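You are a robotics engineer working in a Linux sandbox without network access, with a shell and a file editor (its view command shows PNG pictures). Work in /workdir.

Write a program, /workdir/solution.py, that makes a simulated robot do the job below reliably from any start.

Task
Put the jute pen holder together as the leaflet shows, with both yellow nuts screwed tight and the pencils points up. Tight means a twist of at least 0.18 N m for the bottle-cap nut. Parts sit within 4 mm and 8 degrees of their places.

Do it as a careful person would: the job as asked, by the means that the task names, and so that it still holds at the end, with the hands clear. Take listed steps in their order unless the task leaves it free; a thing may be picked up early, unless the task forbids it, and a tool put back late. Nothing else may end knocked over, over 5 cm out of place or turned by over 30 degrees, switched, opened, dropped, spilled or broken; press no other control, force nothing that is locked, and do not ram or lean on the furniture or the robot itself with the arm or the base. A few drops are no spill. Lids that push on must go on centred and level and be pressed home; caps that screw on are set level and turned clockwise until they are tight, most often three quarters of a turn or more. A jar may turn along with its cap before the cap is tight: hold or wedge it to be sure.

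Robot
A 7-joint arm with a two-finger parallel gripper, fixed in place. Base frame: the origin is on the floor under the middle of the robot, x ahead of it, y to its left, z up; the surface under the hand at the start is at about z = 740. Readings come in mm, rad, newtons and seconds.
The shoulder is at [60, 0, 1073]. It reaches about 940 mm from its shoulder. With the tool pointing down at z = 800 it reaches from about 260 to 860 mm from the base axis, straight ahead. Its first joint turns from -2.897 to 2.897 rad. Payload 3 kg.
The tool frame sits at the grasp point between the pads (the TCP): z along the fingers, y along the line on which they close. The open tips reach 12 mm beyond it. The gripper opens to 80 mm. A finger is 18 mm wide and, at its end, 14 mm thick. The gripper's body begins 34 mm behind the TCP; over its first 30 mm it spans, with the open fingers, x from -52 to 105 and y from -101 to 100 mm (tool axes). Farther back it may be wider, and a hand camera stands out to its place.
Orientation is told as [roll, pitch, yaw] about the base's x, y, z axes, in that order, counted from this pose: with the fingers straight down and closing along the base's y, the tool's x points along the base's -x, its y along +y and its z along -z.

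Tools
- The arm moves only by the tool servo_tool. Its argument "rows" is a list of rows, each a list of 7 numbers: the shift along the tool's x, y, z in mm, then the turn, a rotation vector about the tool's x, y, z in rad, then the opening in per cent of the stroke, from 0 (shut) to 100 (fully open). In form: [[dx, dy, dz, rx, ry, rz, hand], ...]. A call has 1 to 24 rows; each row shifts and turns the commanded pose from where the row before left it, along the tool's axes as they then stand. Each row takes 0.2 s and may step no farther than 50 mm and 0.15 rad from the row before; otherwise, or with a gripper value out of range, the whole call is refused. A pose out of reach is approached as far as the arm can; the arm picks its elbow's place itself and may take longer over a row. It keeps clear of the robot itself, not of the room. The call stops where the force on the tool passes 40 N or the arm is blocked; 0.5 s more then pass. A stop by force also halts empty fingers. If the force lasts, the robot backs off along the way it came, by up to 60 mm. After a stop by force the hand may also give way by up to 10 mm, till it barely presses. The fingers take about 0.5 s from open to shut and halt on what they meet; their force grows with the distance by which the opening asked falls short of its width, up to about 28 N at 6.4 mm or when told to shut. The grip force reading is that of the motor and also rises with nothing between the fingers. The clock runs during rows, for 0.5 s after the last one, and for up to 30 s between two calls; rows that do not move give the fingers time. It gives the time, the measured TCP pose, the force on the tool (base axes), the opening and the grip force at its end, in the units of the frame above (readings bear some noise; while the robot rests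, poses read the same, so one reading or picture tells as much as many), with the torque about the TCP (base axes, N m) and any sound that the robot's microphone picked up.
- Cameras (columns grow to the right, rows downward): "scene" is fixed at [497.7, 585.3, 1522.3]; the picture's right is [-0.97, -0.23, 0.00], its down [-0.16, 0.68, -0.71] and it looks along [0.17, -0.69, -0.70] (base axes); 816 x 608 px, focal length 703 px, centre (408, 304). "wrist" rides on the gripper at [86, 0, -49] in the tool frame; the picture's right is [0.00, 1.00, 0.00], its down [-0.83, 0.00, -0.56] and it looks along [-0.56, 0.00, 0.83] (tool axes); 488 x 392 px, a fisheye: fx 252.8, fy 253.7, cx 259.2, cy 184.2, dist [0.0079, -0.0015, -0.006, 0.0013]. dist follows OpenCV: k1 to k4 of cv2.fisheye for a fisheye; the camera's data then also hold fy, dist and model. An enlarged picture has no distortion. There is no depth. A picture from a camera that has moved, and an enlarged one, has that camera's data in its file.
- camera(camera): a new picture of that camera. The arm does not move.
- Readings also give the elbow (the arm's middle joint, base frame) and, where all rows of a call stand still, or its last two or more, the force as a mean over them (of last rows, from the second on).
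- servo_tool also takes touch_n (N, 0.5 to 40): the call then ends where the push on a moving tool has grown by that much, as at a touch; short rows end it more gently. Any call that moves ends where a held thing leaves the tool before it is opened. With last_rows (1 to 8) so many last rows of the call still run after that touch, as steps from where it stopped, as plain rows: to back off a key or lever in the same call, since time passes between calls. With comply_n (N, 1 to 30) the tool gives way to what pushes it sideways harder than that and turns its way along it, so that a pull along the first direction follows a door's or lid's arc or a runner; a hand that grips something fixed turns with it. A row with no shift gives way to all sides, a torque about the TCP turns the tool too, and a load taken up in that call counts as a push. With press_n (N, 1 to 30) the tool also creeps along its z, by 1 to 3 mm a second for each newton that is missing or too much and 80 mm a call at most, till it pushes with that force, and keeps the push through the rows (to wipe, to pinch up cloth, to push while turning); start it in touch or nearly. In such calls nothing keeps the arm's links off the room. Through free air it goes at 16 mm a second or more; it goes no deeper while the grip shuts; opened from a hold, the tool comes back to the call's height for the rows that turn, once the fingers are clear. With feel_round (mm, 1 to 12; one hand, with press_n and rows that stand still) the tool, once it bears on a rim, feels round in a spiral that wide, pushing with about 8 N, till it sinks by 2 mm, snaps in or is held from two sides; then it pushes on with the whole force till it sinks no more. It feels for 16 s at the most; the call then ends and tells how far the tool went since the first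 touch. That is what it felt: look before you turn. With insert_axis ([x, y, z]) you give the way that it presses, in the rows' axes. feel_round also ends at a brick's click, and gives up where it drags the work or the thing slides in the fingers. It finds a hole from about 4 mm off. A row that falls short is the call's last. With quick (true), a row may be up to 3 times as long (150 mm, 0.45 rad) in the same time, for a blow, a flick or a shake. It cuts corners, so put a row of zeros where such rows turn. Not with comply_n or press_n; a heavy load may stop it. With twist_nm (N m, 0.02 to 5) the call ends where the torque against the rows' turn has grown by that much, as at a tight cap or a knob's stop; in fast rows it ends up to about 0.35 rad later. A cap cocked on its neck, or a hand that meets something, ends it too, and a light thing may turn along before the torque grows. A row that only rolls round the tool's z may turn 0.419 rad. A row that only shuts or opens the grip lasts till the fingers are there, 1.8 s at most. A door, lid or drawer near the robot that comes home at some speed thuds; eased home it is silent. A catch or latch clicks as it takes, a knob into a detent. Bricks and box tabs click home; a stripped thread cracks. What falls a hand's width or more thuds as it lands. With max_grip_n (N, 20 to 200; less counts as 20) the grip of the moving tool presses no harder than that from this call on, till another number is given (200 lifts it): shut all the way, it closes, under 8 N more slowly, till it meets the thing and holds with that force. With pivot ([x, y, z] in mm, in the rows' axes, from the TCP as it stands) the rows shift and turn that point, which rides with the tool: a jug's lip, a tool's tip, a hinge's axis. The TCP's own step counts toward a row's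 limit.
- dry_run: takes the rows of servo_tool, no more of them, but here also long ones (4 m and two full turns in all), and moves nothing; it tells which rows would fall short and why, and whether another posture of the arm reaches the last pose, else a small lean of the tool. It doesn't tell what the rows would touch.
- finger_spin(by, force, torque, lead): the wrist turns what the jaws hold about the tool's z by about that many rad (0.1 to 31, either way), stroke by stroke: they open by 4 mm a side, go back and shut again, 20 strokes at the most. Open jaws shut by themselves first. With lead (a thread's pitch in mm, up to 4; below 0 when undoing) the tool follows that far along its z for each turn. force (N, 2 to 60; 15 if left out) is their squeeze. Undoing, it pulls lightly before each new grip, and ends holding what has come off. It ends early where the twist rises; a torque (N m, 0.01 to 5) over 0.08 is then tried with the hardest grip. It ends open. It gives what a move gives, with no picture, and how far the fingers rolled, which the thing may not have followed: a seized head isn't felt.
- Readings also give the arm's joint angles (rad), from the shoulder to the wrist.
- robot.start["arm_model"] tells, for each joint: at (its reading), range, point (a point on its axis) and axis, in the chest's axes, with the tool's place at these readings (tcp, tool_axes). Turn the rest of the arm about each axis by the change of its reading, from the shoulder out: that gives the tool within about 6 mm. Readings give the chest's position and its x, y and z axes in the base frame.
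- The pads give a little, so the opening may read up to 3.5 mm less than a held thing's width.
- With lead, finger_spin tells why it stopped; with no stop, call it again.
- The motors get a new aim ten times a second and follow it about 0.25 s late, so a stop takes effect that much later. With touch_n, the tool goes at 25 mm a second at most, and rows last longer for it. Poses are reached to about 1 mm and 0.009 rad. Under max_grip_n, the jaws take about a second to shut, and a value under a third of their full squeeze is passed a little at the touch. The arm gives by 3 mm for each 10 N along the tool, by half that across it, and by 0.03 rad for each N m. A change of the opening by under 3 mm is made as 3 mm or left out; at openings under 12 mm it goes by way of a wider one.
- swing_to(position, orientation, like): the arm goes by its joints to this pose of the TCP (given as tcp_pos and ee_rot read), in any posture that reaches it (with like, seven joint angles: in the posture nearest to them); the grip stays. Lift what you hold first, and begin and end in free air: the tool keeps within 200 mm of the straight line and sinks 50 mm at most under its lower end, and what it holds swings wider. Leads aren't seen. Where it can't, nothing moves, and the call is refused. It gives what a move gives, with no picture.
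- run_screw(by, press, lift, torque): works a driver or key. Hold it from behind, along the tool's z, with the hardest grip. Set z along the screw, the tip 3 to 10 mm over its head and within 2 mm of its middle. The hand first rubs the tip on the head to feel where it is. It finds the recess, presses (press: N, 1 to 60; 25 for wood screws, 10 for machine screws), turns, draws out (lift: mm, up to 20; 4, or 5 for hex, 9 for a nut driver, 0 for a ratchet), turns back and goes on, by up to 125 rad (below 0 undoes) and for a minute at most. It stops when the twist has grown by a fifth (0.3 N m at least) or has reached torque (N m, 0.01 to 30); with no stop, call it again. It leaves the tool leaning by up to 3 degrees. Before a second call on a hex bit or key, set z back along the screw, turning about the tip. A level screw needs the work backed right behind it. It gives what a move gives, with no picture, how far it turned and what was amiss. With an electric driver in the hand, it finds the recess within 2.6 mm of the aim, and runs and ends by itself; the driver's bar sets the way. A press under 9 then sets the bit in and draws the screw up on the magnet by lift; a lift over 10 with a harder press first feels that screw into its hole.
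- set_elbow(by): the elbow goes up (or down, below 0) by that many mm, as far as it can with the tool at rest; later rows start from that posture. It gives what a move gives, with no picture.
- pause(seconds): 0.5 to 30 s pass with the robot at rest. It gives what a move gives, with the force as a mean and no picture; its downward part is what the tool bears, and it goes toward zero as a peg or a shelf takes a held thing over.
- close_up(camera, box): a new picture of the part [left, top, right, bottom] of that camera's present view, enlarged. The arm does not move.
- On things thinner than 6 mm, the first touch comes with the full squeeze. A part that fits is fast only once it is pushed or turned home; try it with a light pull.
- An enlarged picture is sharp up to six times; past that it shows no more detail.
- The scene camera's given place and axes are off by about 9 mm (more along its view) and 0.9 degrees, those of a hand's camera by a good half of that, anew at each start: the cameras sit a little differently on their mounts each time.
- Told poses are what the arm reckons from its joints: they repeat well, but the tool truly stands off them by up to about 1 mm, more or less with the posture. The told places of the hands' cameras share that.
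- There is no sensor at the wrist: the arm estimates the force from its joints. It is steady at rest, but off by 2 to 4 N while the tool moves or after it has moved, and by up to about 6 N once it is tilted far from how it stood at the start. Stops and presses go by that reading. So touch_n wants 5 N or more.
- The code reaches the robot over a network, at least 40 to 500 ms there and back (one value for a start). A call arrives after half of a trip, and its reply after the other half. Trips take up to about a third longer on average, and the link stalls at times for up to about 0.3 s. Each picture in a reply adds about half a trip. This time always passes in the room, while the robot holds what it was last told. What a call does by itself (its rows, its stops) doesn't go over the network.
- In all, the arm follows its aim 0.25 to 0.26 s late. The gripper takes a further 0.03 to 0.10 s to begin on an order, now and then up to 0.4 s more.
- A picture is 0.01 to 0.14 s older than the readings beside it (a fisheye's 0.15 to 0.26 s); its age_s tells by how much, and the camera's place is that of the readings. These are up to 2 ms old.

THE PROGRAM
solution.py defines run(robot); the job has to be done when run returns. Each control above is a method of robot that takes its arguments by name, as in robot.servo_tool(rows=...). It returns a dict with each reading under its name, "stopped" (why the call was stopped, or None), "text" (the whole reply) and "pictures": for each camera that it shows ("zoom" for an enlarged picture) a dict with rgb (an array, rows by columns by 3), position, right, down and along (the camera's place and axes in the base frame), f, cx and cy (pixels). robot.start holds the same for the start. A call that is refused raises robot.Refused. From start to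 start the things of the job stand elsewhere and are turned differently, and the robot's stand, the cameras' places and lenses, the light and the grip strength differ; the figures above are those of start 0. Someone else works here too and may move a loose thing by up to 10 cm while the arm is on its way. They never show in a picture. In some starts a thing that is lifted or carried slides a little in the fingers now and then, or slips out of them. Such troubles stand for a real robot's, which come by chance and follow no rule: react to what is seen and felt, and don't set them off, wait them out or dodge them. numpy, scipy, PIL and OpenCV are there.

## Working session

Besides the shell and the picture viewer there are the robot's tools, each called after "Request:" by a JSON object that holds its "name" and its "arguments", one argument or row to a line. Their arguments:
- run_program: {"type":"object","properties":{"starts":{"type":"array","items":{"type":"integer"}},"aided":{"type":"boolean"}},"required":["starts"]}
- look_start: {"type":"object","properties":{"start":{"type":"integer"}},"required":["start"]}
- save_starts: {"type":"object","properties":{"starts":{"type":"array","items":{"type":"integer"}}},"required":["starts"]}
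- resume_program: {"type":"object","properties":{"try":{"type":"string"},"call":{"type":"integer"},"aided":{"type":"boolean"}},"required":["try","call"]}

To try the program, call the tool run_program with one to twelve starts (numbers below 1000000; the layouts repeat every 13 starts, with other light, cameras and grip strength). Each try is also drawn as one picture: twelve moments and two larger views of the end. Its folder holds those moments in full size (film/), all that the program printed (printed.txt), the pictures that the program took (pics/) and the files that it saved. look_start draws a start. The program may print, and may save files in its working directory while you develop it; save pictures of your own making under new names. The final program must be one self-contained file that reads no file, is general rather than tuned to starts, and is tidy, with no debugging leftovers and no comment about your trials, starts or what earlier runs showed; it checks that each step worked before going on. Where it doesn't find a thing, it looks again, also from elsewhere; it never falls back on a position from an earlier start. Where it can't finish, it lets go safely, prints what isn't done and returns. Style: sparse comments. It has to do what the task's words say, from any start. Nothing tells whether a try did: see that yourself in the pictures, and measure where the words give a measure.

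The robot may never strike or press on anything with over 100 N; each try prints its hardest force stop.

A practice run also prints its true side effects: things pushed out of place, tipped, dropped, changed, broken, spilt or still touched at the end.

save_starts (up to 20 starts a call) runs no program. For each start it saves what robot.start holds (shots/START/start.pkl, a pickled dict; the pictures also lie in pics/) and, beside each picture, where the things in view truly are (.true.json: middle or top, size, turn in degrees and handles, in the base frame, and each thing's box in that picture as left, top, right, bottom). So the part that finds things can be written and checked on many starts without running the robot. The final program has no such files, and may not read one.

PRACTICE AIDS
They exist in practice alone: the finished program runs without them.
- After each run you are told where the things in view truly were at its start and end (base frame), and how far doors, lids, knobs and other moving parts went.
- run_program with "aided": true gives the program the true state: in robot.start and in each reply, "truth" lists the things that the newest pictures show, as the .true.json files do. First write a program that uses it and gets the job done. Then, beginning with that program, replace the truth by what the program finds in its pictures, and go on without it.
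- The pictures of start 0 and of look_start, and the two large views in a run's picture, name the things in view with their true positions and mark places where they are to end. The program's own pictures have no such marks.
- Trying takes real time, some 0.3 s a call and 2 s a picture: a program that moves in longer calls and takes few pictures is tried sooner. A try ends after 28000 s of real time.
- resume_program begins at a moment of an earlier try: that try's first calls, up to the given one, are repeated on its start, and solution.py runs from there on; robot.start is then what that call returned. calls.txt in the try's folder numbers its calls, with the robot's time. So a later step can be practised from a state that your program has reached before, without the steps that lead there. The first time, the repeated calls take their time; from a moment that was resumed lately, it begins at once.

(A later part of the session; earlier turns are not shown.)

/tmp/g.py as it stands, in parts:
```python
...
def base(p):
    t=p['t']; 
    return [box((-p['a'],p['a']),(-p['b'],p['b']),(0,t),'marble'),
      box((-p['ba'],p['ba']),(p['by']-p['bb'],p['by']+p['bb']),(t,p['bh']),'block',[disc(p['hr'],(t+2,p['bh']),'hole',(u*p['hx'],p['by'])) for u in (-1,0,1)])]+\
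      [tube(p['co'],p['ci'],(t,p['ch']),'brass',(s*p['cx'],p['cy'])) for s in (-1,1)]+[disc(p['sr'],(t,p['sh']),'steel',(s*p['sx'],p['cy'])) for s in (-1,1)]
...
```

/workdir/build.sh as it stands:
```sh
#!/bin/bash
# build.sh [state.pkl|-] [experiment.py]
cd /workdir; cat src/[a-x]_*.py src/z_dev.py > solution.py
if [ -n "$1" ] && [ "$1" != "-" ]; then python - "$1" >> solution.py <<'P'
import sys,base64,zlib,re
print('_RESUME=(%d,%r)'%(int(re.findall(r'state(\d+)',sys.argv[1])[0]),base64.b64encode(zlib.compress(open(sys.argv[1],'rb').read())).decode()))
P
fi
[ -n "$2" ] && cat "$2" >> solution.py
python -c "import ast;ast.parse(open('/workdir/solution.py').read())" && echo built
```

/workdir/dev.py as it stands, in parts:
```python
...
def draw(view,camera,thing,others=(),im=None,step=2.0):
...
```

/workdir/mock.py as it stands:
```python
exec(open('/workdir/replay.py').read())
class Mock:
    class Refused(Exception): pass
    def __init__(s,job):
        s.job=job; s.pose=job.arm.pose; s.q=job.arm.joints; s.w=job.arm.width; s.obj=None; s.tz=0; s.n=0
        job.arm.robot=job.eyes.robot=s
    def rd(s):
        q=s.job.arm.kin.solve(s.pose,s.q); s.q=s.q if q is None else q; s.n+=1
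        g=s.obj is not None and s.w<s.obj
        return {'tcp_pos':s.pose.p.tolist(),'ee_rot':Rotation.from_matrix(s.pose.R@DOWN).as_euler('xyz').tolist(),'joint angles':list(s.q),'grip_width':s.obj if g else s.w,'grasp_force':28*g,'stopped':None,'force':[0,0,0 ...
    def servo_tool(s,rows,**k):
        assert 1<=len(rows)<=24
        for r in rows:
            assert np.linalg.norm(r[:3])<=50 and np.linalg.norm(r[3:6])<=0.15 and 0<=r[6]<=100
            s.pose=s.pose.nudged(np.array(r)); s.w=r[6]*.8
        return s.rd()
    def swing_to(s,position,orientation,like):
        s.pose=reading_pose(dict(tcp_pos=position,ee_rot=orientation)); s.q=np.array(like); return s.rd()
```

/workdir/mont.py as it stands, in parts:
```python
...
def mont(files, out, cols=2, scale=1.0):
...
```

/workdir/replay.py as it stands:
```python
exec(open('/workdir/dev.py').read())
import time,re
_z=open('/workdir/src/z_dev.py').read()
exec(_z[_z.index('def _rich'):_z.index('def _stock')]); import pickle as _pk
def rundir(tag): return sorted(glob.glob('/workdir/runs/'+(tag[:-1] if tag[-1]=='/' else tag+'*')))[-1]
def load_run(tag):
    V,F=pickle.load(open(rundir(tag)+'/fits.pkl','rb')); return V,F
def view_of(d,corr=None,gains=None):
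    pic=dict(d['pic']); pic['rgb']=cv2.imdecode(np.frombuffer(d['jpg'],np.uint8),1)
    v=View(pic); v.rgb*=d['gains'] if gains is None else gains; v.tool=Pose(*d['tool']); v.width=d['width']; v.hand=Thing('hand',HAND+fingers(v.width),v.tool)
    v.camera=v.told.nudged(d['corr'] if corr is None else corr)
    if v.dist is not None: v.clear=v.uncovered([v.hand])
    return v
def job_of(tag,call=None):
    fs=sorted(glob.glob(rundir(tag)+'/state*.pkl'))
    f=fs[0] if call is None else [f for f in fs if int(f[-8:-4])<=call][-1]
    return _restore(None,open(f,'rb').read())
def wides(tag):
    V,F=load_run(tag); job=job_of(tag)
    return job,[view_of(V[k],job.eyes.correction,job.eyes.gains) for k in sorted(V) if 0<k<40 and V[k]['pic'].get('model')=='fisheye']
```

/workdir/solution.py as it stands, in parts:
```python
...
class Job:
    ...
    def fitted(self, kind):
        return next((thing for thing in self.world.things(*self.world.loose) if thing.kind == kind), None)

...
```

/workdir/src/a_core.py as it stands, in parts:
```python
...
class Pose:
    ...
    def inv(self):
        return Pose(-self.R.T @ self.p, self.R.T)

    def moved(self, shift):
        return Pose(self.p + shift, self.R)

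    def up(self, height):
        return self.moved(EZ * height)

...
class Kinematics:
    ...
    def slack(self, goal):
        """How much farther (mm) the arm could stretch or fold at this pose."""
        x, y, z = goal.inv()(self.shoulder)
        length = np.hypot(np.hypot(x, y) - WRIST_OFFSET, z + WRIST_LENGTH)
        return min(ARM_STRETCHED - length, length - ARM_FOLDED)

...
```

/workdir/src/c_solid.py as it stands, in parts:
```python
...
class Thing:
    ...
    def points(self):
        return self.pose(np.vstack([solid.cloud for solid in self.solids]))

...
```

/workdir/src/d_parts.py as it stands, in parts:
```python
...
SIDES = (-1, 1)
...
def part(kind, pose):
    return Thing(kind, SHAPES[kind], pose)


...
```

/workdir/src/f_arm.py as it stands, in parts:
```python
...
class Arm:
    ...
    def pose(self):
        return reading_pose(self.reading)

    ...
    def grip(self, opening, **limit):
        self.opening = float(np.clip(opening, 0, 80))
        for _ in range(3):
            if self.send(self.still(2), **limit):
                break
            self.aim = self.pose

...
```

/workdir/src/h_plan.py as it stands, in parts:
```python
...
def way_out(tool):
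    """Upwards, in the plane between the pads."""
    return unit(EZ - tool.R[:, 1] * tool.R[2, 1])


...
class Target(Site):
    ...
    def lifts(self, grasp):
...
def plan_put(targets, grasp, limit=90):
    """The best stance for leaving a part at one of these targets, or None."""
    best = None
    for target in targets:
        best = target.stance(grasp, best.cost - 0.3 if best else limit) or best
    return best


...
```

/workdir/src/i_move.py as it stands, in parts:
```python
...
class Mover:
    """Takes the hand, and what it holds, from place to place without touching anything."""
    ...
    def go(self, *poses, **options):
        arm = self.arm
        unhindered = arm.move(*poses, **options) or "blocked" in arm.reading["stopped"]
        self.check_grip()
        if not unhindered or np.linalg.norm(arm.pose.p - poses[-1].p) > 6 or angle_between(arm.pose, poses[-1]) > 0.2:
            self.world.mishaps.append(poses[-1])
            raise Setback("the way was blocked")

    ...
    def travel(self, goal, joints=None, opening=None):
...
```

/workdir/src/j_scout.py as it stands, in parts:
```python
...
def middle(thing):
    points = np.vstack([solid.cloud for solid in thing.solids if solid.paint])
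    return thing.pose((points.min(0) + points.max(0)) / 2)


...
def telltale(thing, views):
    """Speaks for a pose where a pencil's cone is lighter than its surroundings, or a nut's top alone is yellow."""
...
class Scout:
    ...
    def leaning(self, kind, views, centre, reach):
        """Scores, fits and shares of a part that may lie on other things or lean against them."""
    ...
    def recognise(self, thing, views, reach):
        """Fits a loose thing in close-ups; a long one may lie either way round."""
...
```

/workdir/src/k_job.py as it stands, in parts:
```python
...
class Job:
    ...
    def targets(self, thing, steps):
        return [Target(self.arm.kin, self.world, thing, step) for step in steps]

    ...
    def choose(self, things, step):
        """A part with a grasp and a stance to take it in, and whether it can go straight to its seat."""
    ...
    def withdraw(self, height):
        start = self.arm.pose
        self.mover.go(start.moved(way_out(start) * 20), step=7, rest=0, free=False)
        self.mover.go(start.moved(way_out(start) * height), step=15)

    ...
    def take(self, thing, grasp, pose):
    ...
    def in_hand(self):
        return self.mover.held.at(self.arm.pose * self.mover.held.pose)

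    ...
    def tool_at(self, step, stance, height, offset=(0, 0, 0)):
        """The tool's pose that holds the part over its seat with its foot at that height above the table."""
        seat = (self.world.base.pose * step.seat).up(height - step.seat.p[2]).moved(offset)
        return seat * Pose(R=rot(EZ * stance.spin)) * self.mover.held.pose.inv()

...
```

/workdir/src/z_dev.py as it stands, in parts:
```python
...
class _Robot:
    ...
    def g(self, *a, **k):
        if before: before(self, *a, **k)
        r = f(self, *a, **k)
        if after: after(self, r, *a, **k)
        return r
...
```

```bash
cd /workdir && cat t_plan.py; cat > t_dry.py <<'E'
exec(open('/workdir/mock.py').read())
import sys
for tag in sys.argv[1:]:
    job=job_of(tag+'/'); mk=Mock(job); w=job.world; arm=job.arm; mv=job.mover
    out=[]; T=time.process_time()
    _r=Mover.route
    for step in job.left:
        if step.screw: 
            nut=w.fitted[-1]; nut.pose=w.base.pose*step.seat; continue
        try:
            n0=mk.n
            things=[t for t in w.loose if t.kind==step.kind]
            t=time.process_time(); th,g,st,direct=job.choose(things,step); tp=time.process_time()-t
            tips = st.pose([(x, y * st.opening / 2, 12) for x in (-9, 9) for y in SIDES])[:, 2].min()
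            rise = way_out(st.pose) * (th.points()[:, 2].max() + 32 - tips)
            t=time.process_time(); mv.travel(st.pose.moved(rise), st.joints, st.opening); t1=time.process_time()-t
            mk.obj=g.width; job.chances=3; job.take(th,g,st.pose)
            job.grasp.pose=mv.held.pose.inv()
            put=plan_put(job.targets(job.in_hand(),[step]),job.grasp)
            t=time.process_time(); mv.travel(job.tool_at(step,put,step.gates[0][0]+42),put.joints); t2=time.process_time()-t
            mv.go(put.pose); mv.held=None; mk.obj=None; arm.grip(put.opening)
            w.fitted.append(part(step.kind,w.base.pose*step.seat)); job.withdraw(max(45,w.fitted[-1].points()[:,2].max()+35-arm.pose.p[2]))
            out.append(f'{step.kind[:9]}{"" if direct else "*"} c{g.cost+st.cost:.0f} {tp:.0f}/{t1:.1f}/{t2:.1f}s n{mk.n-n0}')
        except Exception as e:
            out.append(f'{step.kind} !!! {e!r}'); mv.held=None; mk.obj=None
            w.fitted.append(part(step.kind,w.base.pose*step.seat))
    print(tag,'; '.join(out),round(time.process_time()-T))
E
export OMP_NUM_THREADS=1; (python t_dry.py 022_start1 022_start11 022_start12 > /tmp/a.txt 2>&1 &  python t_dry.py 022_start4 022_start6 022_start8 > /tmp/b.txt 2>&1; wait); cat /tmp/a.txt /tmp/b.txt
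```

```text
exec(open('/workdir/dev.py').read())
import time
ALL=pickle.load(open('layouts.pkl','rb'))
def job_for(s):
    A=ALL[s]; P=[]
    for k,p,R in A['parts']:
        if not any(q.kind==k and np.linalg.norm(q.pose.p-p)<10 for q in P): P.append(part(k,Pose(p,R)))
    T=Pose(*A['T']); w=World(740); w.base=[p for p in P if p.kind=='base'][0]; w.loose=[p for p in P if p.kind!='base']
    w.fixed=[part('leaflet',Pose(*A['lf'])),part('cradle',T),part('divider rack',T*Pose((-205,-15.5,0))),part('pencil rack',T*Pose((217,-25,0)))]
    w.walls=[Thing('wall',[box((-440,-400),(-600,500),(0,600))],T)]
    w.bare=T([(u,v,0) for u in range(-330,330,20) for v in range(-380,0,20)])[:,:2]
    class O: pass
    j=object.__new__(Job); j.arm=O(); j.arm.kin=Kinematics(start(s)); j.world=w; j.scout=O(); j.scout.frame=T; j.left=leaflet()
    return j
hd=lambda q,w:np.degrees(wrap(np.arctan2(-q.R[0,1],q.R[1,1])-w.base.pose.yaw))
if __name__=='__main__':
  lim=float(sys.argv[1])
  for s in map(int,sys.argv[2:]):
    j=job_for(s); w=j.world; kin=j.arm.kin; print('layout',s)
    for step in j.left:
        t=time.time(); goal=w.base.pose*step.seat
        if step.screw:
            b=plan_strokes(kin,w,w.fitted[-1],goal)
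            print('  strokes',b and f"c{b.cost:.1f} {np.degrees(b.stroke):.0f} tilt {np.degrees(np.arcsin(-b.pose.R[2,0])):.0f} rm {b.room:.1f}",f'{time.time()-t:.1f}s'); w.fitted[-1].pose=goal; continue
        c=[p for p in w.loose if p.kind==step.kind]
        if c:
            try:
                th,g,a,direct=j.choose(c,step); b=j.target(th,step).stance(g)
                if not direct or g.cost+a.cost+b.cost>lim:
                    print(f"  {step.kind:15s} {'' if direct else 'STOPOVER'} {time.time()-t:4.1f}s c{g.cost:4.1f} w{g.width} {np.round(g.pose((0,0,3))).astype(int)} t{np.degrees(np.arcsin(-g.pose.R[2,0])):.0f} |hd{hd(a.pose,w):4.0f} roll{np.degrees(a.pose.R[2,1]):3.0f} op{a.opening} rm{a.room:4.1f} sl{kin.slack(a.pose):3.0f} c{a.cost:.1f} |", b and f"hd{hd(b.pose,w):4.0f} rm{b.room:4.1f} l{b.lift} c{b.cost:.1f}")
            except Setback as e: print('  ',e); th=c[0]
            w.loose.remove(th)
        w.fitted.append(part(step.kind,goal))
022_start1 short can c0 0/0.0/0.0s n16; tall can c0 0/0.0/0.0s n17; reel c0 5/0.0/0.0s n16; reel c0 6/0.0/0.1s n17; yoke c3 2/0.0/0.0s n17; nut c0 1/0.1/0.0s n17; nut c0 1/0.0/0.0s n17; red bangl c1 5/0.1/0.0s n17; green ban c0 2/0.1/0.0s n17; green ban c0 7/0.0/0.0s n18; red bangl c0 2/0.1/0.1s n17; orange di c1 0/0.1/0.1s n17; blue divi c1 0/0.1/0.2s n17; red penci c2 14/0.0/0.2s n16; yellow pe c0 0/0.0/0.2s n16; blue penc c1 0/0.0/0.1s n16 53
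022_start11 short can c0 0/0.0/0.0s n16; tall can c0 0/0.0/0.0s n17; reel c0 5/0.0/0.0s n16; reel c0 6/0.0/0.1s n17; yoke c4 1/0.1/0.0s n17; nut c1 1/0.0/0.0s n17; nut c0 1/0.1/0.0s n17; red bangl c0 5/0.0/0.0s n17; green ban c0 2/0.1/0.0s n17; green ban c0 5/0.0/0.0s n17; red bangl c0 2/0.1/0.0s n17; orange di c1 0/0.1/0.0s n17; blue divi c1 1/0.1/0.2s n17; red penci c1 19/0.0/0.8s n21; yellow pe c0 0/1.4/0.2s n22; blue penc c0 0/0.0/0.1s n16 57
022_start12 short can c0 0/0.0/0.0s n16; tall can c0 0/0.0/0.0s n14; reel c0 4/0.0/0.0s n16; reel c0 6/0.0/0.1s n17; yoke c3 2/0.1/0.0s n17; nut c0 1/0.0/0.0s n14; nut* c18 3/0.1/0.1s n17; red bangl c0 5/0.1/0.0s n17; green ban c1 1/0.1/0.0s n17; green ban c0 5/0.0/0.0s n17; red bangl c0 2/0.0/0.1s n17; orange di c1 0/0.1/0.1s n17; blue divi c1 0/0.1/0.2s n17; red penci c2 16/0.0/0.1s n16; yellow pe c0 0/0.0/0.2s n16; blue penc c0 0/0.0/0.1s n16 50
022_start4 short can c0 0/0.0/0.0s n13; tall can c0 0/0.0/0.0s n14; reel c0 4/0.0/0.1s n16; reel c0 5/0.1/0.1s n17; yoke c12 0/0.0/0.1s n17; nut c0 0/0.0/0.0s n17; nut c0 1/0.1/0.1s n17; red bangl c0 5/0.1/0.0s n17; green ban c0 1/0.1/0.0s n17; green ban c0 6/0.0/0.0s n17; red bangl c0 1/0.1/0.0s n17; orange divider !!! AttributeError("'NoneType' object has no attribute 'spin'"); blue divi c7 0/0.1/0.2s n19; red penci c2 4/0.0/0.2s n14; yellow pe c4 1/0.0/0.2s n16; blue penc c1 1/0.1/0.2s n16 38
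022_start6 short can c0 0/0.0/0.0s n16; tall can c0 0/0.0/0.0s n14; reel c0 5/0.0/0.0s n16; reel c2 7/0.1/0.1s n17; yoke c7 1/0.0/0.0s n17; nut c0 1/0.0/0.0s n17; nut c0 1/0.0/0.1s n17; red bangl c0 4/0.0/0.0s n17; green ban c0 2/0.1/0.1s n17; green ban c0 6/0.0/0.0s n17; red bangl c1 1/0.1/0.1s n17; orange di c2 1/0.1/0.0s n17; blue divi c7 2/0.1/0.1s n19; red penci c1 19/0.0/0.3s n16; yellow pe c0 0/0.3/0.2s n21; blue penc c1 0/0.0/0.1s n16 55
022_start8 short can c0 1/0.2/0.0s n17; tall can c0 0/0.0/0.0s n17; reel c0 5/0.0/0.1s n16; reel c1 5/0.1/0.2s n17; yoke c4 1/0.0/0.0s n17; nut c1 2/0.0/0.0s n17; nut c0 1/0.1/0.0s n17; red bangl c0 5/0.0/0.0s n17; green ban c0 2/0.1/0.0s n17; green ban c0 4/0.0/0.0s n17; red bangl c0 2/0.1/0.1s n17; orange di c1 0/0.1/0.1s n17; blue divi c1 1/0.1/0.2s n17; red penci c1 2/0.0/0.2s n16; yellow pe c0 0/0.0/0.2s n16; blue penc c0 0/0.0/0.1s n16 38
```

```bash
cd /workdir && cat > t_x.py <<'E'
exec(open('/workdir/mock.py').read())
job=job_of('022_start4/'); mk=Mock(job); w=job.world; arm=job.arm; mv=job.mover
for step in job.left:
    if step.kind=='orange divider': break
    if step.screw: continue
    w.loose.remove([t for t in w.loose if t.kind==step.kind][0]); w.fitted.append(part(step.kind,w.base.pose*step.seat))
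th,g,st,direct=job.choose([t for t in w.loose if t.kind==step.kind],step)
print(g.pose.p,g.pose.R,g.width,direct)
T=job.targets(th,[step])[0]
print(T.lifts(g)); p=plan_put([T],g); print(p.cost,p.lift,p.room,arm.kin.slack(p.pose))
mk.pose=st.pose.up(50); arm.reading=mk.rd(); arm.aim=arm.pose; mk.obj=g.width
job.take(th,g,st.pose); print(mv.held.pose.inv().p, mv.held.pose.inv().R)
g.pose=mv.held.pose.inv(); T=job.targets(job.in_hand(),[step])[0]; print(T.lifts(g))
E
python t_x.py
```

```text
[-0.    -1.59  53.544] [[-0.    -1.     0.   ]
 [-0.848  0.     0.53 ]
 [-0.53   0.    -0.848]] 50 False
[0]Traceback (most recent call last):
  File "/workdir/t_x.py", line 10, in <module>
    print(T.lifts(g)); p=plan_put([T],g); print(p.cost,p.lift,p.room,arm.kin.slack(p.pose))
                                                ^^^^^^
AttributeError: 'NoneType' object has no attribute 'cost'
```

```bash
cd /workdir && cat t_tum.py; grep -n "CONFIRM" runs/022_start{1,6,8}/log.txt | grep nut | head -20
```

```text
exec(open('replay.py').read())
np.set_printoptions(precision=2,suppress=True,linewidth=200)
tag,kind=sys.argv[1]+'/',sys.argv[2]; calls=[int(c) for c in sys.argv[3].split(',')]; c=np.array([float(x) for x in sys.argv[4].split(',')]+[740]); reach=float(sys.argv[5])
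V,F=load_run(tag); job=job_of(tag,calls[0]); views=[view_of(V[k]) for k in calls]
others=job.world.things()
t=time.time(); th=part(kind,Pose())
found=tumble(th,views,others,c,reach,5); print(time.time()-t)
res=[]
for s,p in found:
    g=th.at(p); seen,share=match(g,views,Pose(middle(g)),(5,5,5,.15,.15,.15),others,None,(4,2.5,1.2,.8) if views[0].dist is None else (5,4,3))
    print(round(s,2),middle(g),round(np.degrees(p.lean)),'->',middle(seen),round(np.degrees(seen.pose.lean)),round(share,2)); res.append((share,seen))
seen=max(res,key=lambda r:r[0])[1]
ims=[]
for v in views:
    ims+=[cv2.resize(draw(v,v.camera,seen,[v.hand,*others]),(488,488)),cv2.resize(cv2.cvtColor((Silhouette(v,th,others).like*255).astype(np.uint8),cv2.COLOR_GRAY2BGR),(488,488))]
mont(ims,'v/a.png',4,.8)
runs/022_start1/log.txt:93:[  98  164.5]   CONFIRM False nut [ 453.2 -337.3  755.6] tilt 90 TRUTH [([264.0, -408.0, 747.0], 65.0, 0)]
runs/022_start1/log.txt:119:[ 116  191.3]   CONFIRM False nut [  86.5 -678.6  755.6] tilt 90 TRUTH [([264.0, -408.0, 747.0], 65.0, 0)]
runs/022_start1/log.txt:146:[ 138  224.3]   CONFIRM False nut [ 110.5 -682.7  755.6] tilt 90 TRUTH [([264.0, -408.0, 747.0], 65.0, 0)]
runs/022_start1/log.txt:171:[ 152  241.8]   CONFIRM False nut [  26.9 -679.7  755.6] tilt 90 TRUTH [([264.0, -408.0, 747.0], 65.0, 0)]
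runs/022_start6/log.txt:106:[  95  182.7]   CONFIRM True nut [398.6 268.7 754.3] tilt 90 TRUTH [([398.0, 268.0, 754.0], -92.0, 90)]
runs/022_start6/log.txt:139:[ 148  278.0]   CONFIRM True nut [397.3 260.9 747.1] tilt 0 TRUTH [([397.0, 260.0, 747.0], -6.0, 0)]
runs/022_start8/log.txt:66:[  79  127.5]   CONFIRM True nut [476.1 379.7 746.7] tilt 0 TRUTH [([476.0, 380.0, 747.0], -31.0, 0)]
runs/022_start8/log.txt:104:[ 116  189.0]   CONFIRM True nut [444.1 210.6 754.4] tilt 90 TRUTH [([476.0, 380.0, 747.0], -31.0, 0)]
runs/022_start8/log.txt:121:[ 168  267.0]   CONFIRM True nut [429.3 225.2 747.2] tilt 0 TRUTH [([476.0, 380.0, 747.0], -31.0, 0)]
```

```bash
cd /workdir && cat > t_x.py <<'E'
exec(open('/workdir/replay.py').read())
ims=[]
for tag,calls,c in (('022_start1',(93,98),(453.2,-337.3)),('022_start6',(90,95),(398.6,268.7)),('022_start8',(111,116),(444.1,210.6))):
    V,F=load_run(tag+'/'); job=job_of(tag+'/',calls[0]); views=[view_of(V[k]) for k in calls]; sc=job.scout
    job.world.loose=[t for t in job.world.loose if not(t.kind=='nut' and np.linalg.norm(t.pose.p[:2]-c)<130)]
    fits=[(th,sh,s) for s,th,sh in sc.leaning('nut',views,np.array([*c,740]),70)]
    fits.sort(key=lambda f:-f[1]-telltale(f[0],views))
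    for th,sh,s in fits[:3]: print(tag,middle(th),th.pose.R[:,2],round(sh,2),round(telltale(th,views),2))
    th=fits[0][0]; r=sc.recognise(th,views,14); print('  rec',middle(r[0]),r[1])
    ims+=[cv2.resize(draw(v,v.camera,th,[v.hand]),(488,488)) for v in views]
mont(ims,'v/a.png',3,.8)
E
python t_x.py
```

```text
022_start1 [ 453.261 -336.167  755.155] [0.681 0.731 0.031] 0.69 -0.0
022_start1 [ 453.265 -336.177  755.109] [0.682 0.731 0.031] 0.68 -0.0
022_start1 [ 453.249 -336.004  755.516] [0.682 0.73  0.027] 0.61 -0.0
  rec [ 453.265 -336.214  755.04 ] 0.6659944653511047
022_start6 [398.406 268.723 753.91 ] [ 0.999 -0.019 -0.032] 0.72 -0.0
022_start6 [398.407 268.714 753.921] [ 0.999 -0.02  -0.032] 0.71 -0.0
022_start6 [398.81  268.708 753.834] [-0.999  0.029  0.018] 0.79 -0.3
  rec [398.407 268.72  753.908] 0.7208570837974548
022_start8 [443.835 210.281 754.455] [ 0.643  0.766 -0.009] 1.0 -0.0
022_start8 [443.872 210.293 754.517] [ 0.642  0.767 -0.005] 0.99 -0.0
022_start8 [444.153 210.65  754.371] [-0.645 -0.764  0.013] 0.81 -0.3
  rec [443.842 210.289 754.455] 1.0
```

View /workdir/v/a.png

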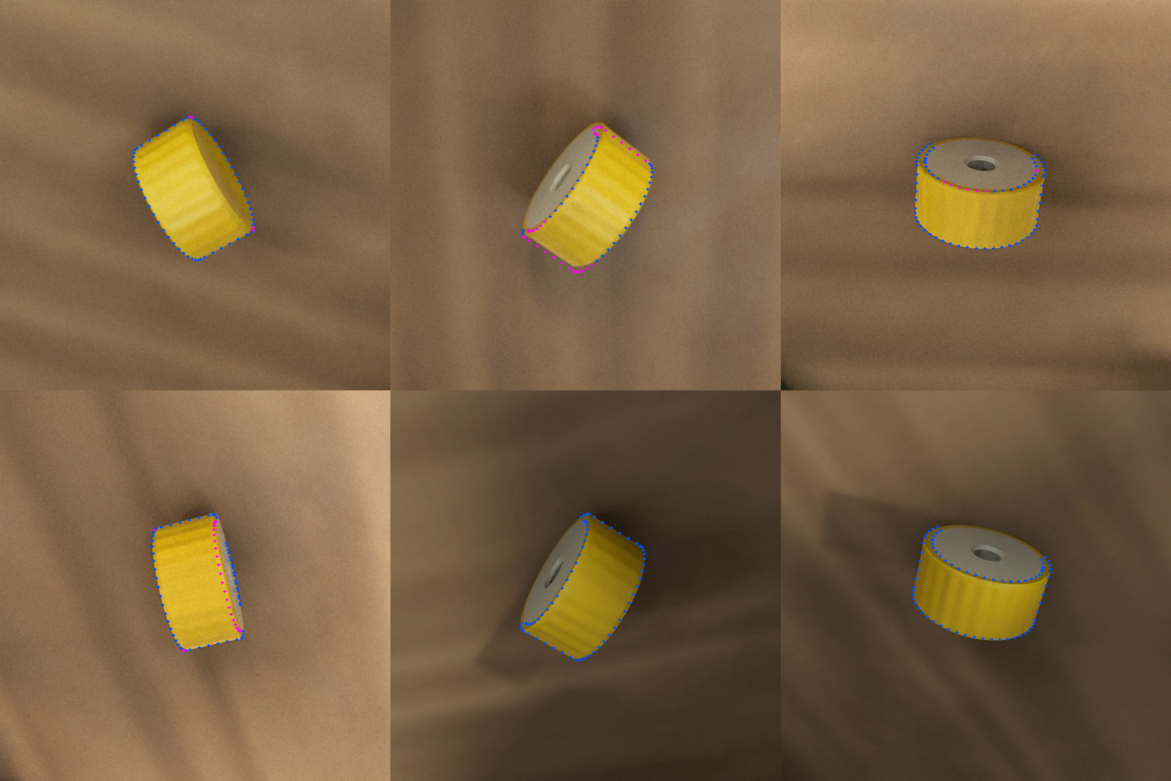

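```bash
cd /workdir && printf '_LIM = [10, 2600]\n' > x_base.py && ./build.sh - x_base.py
```

```text
built
```

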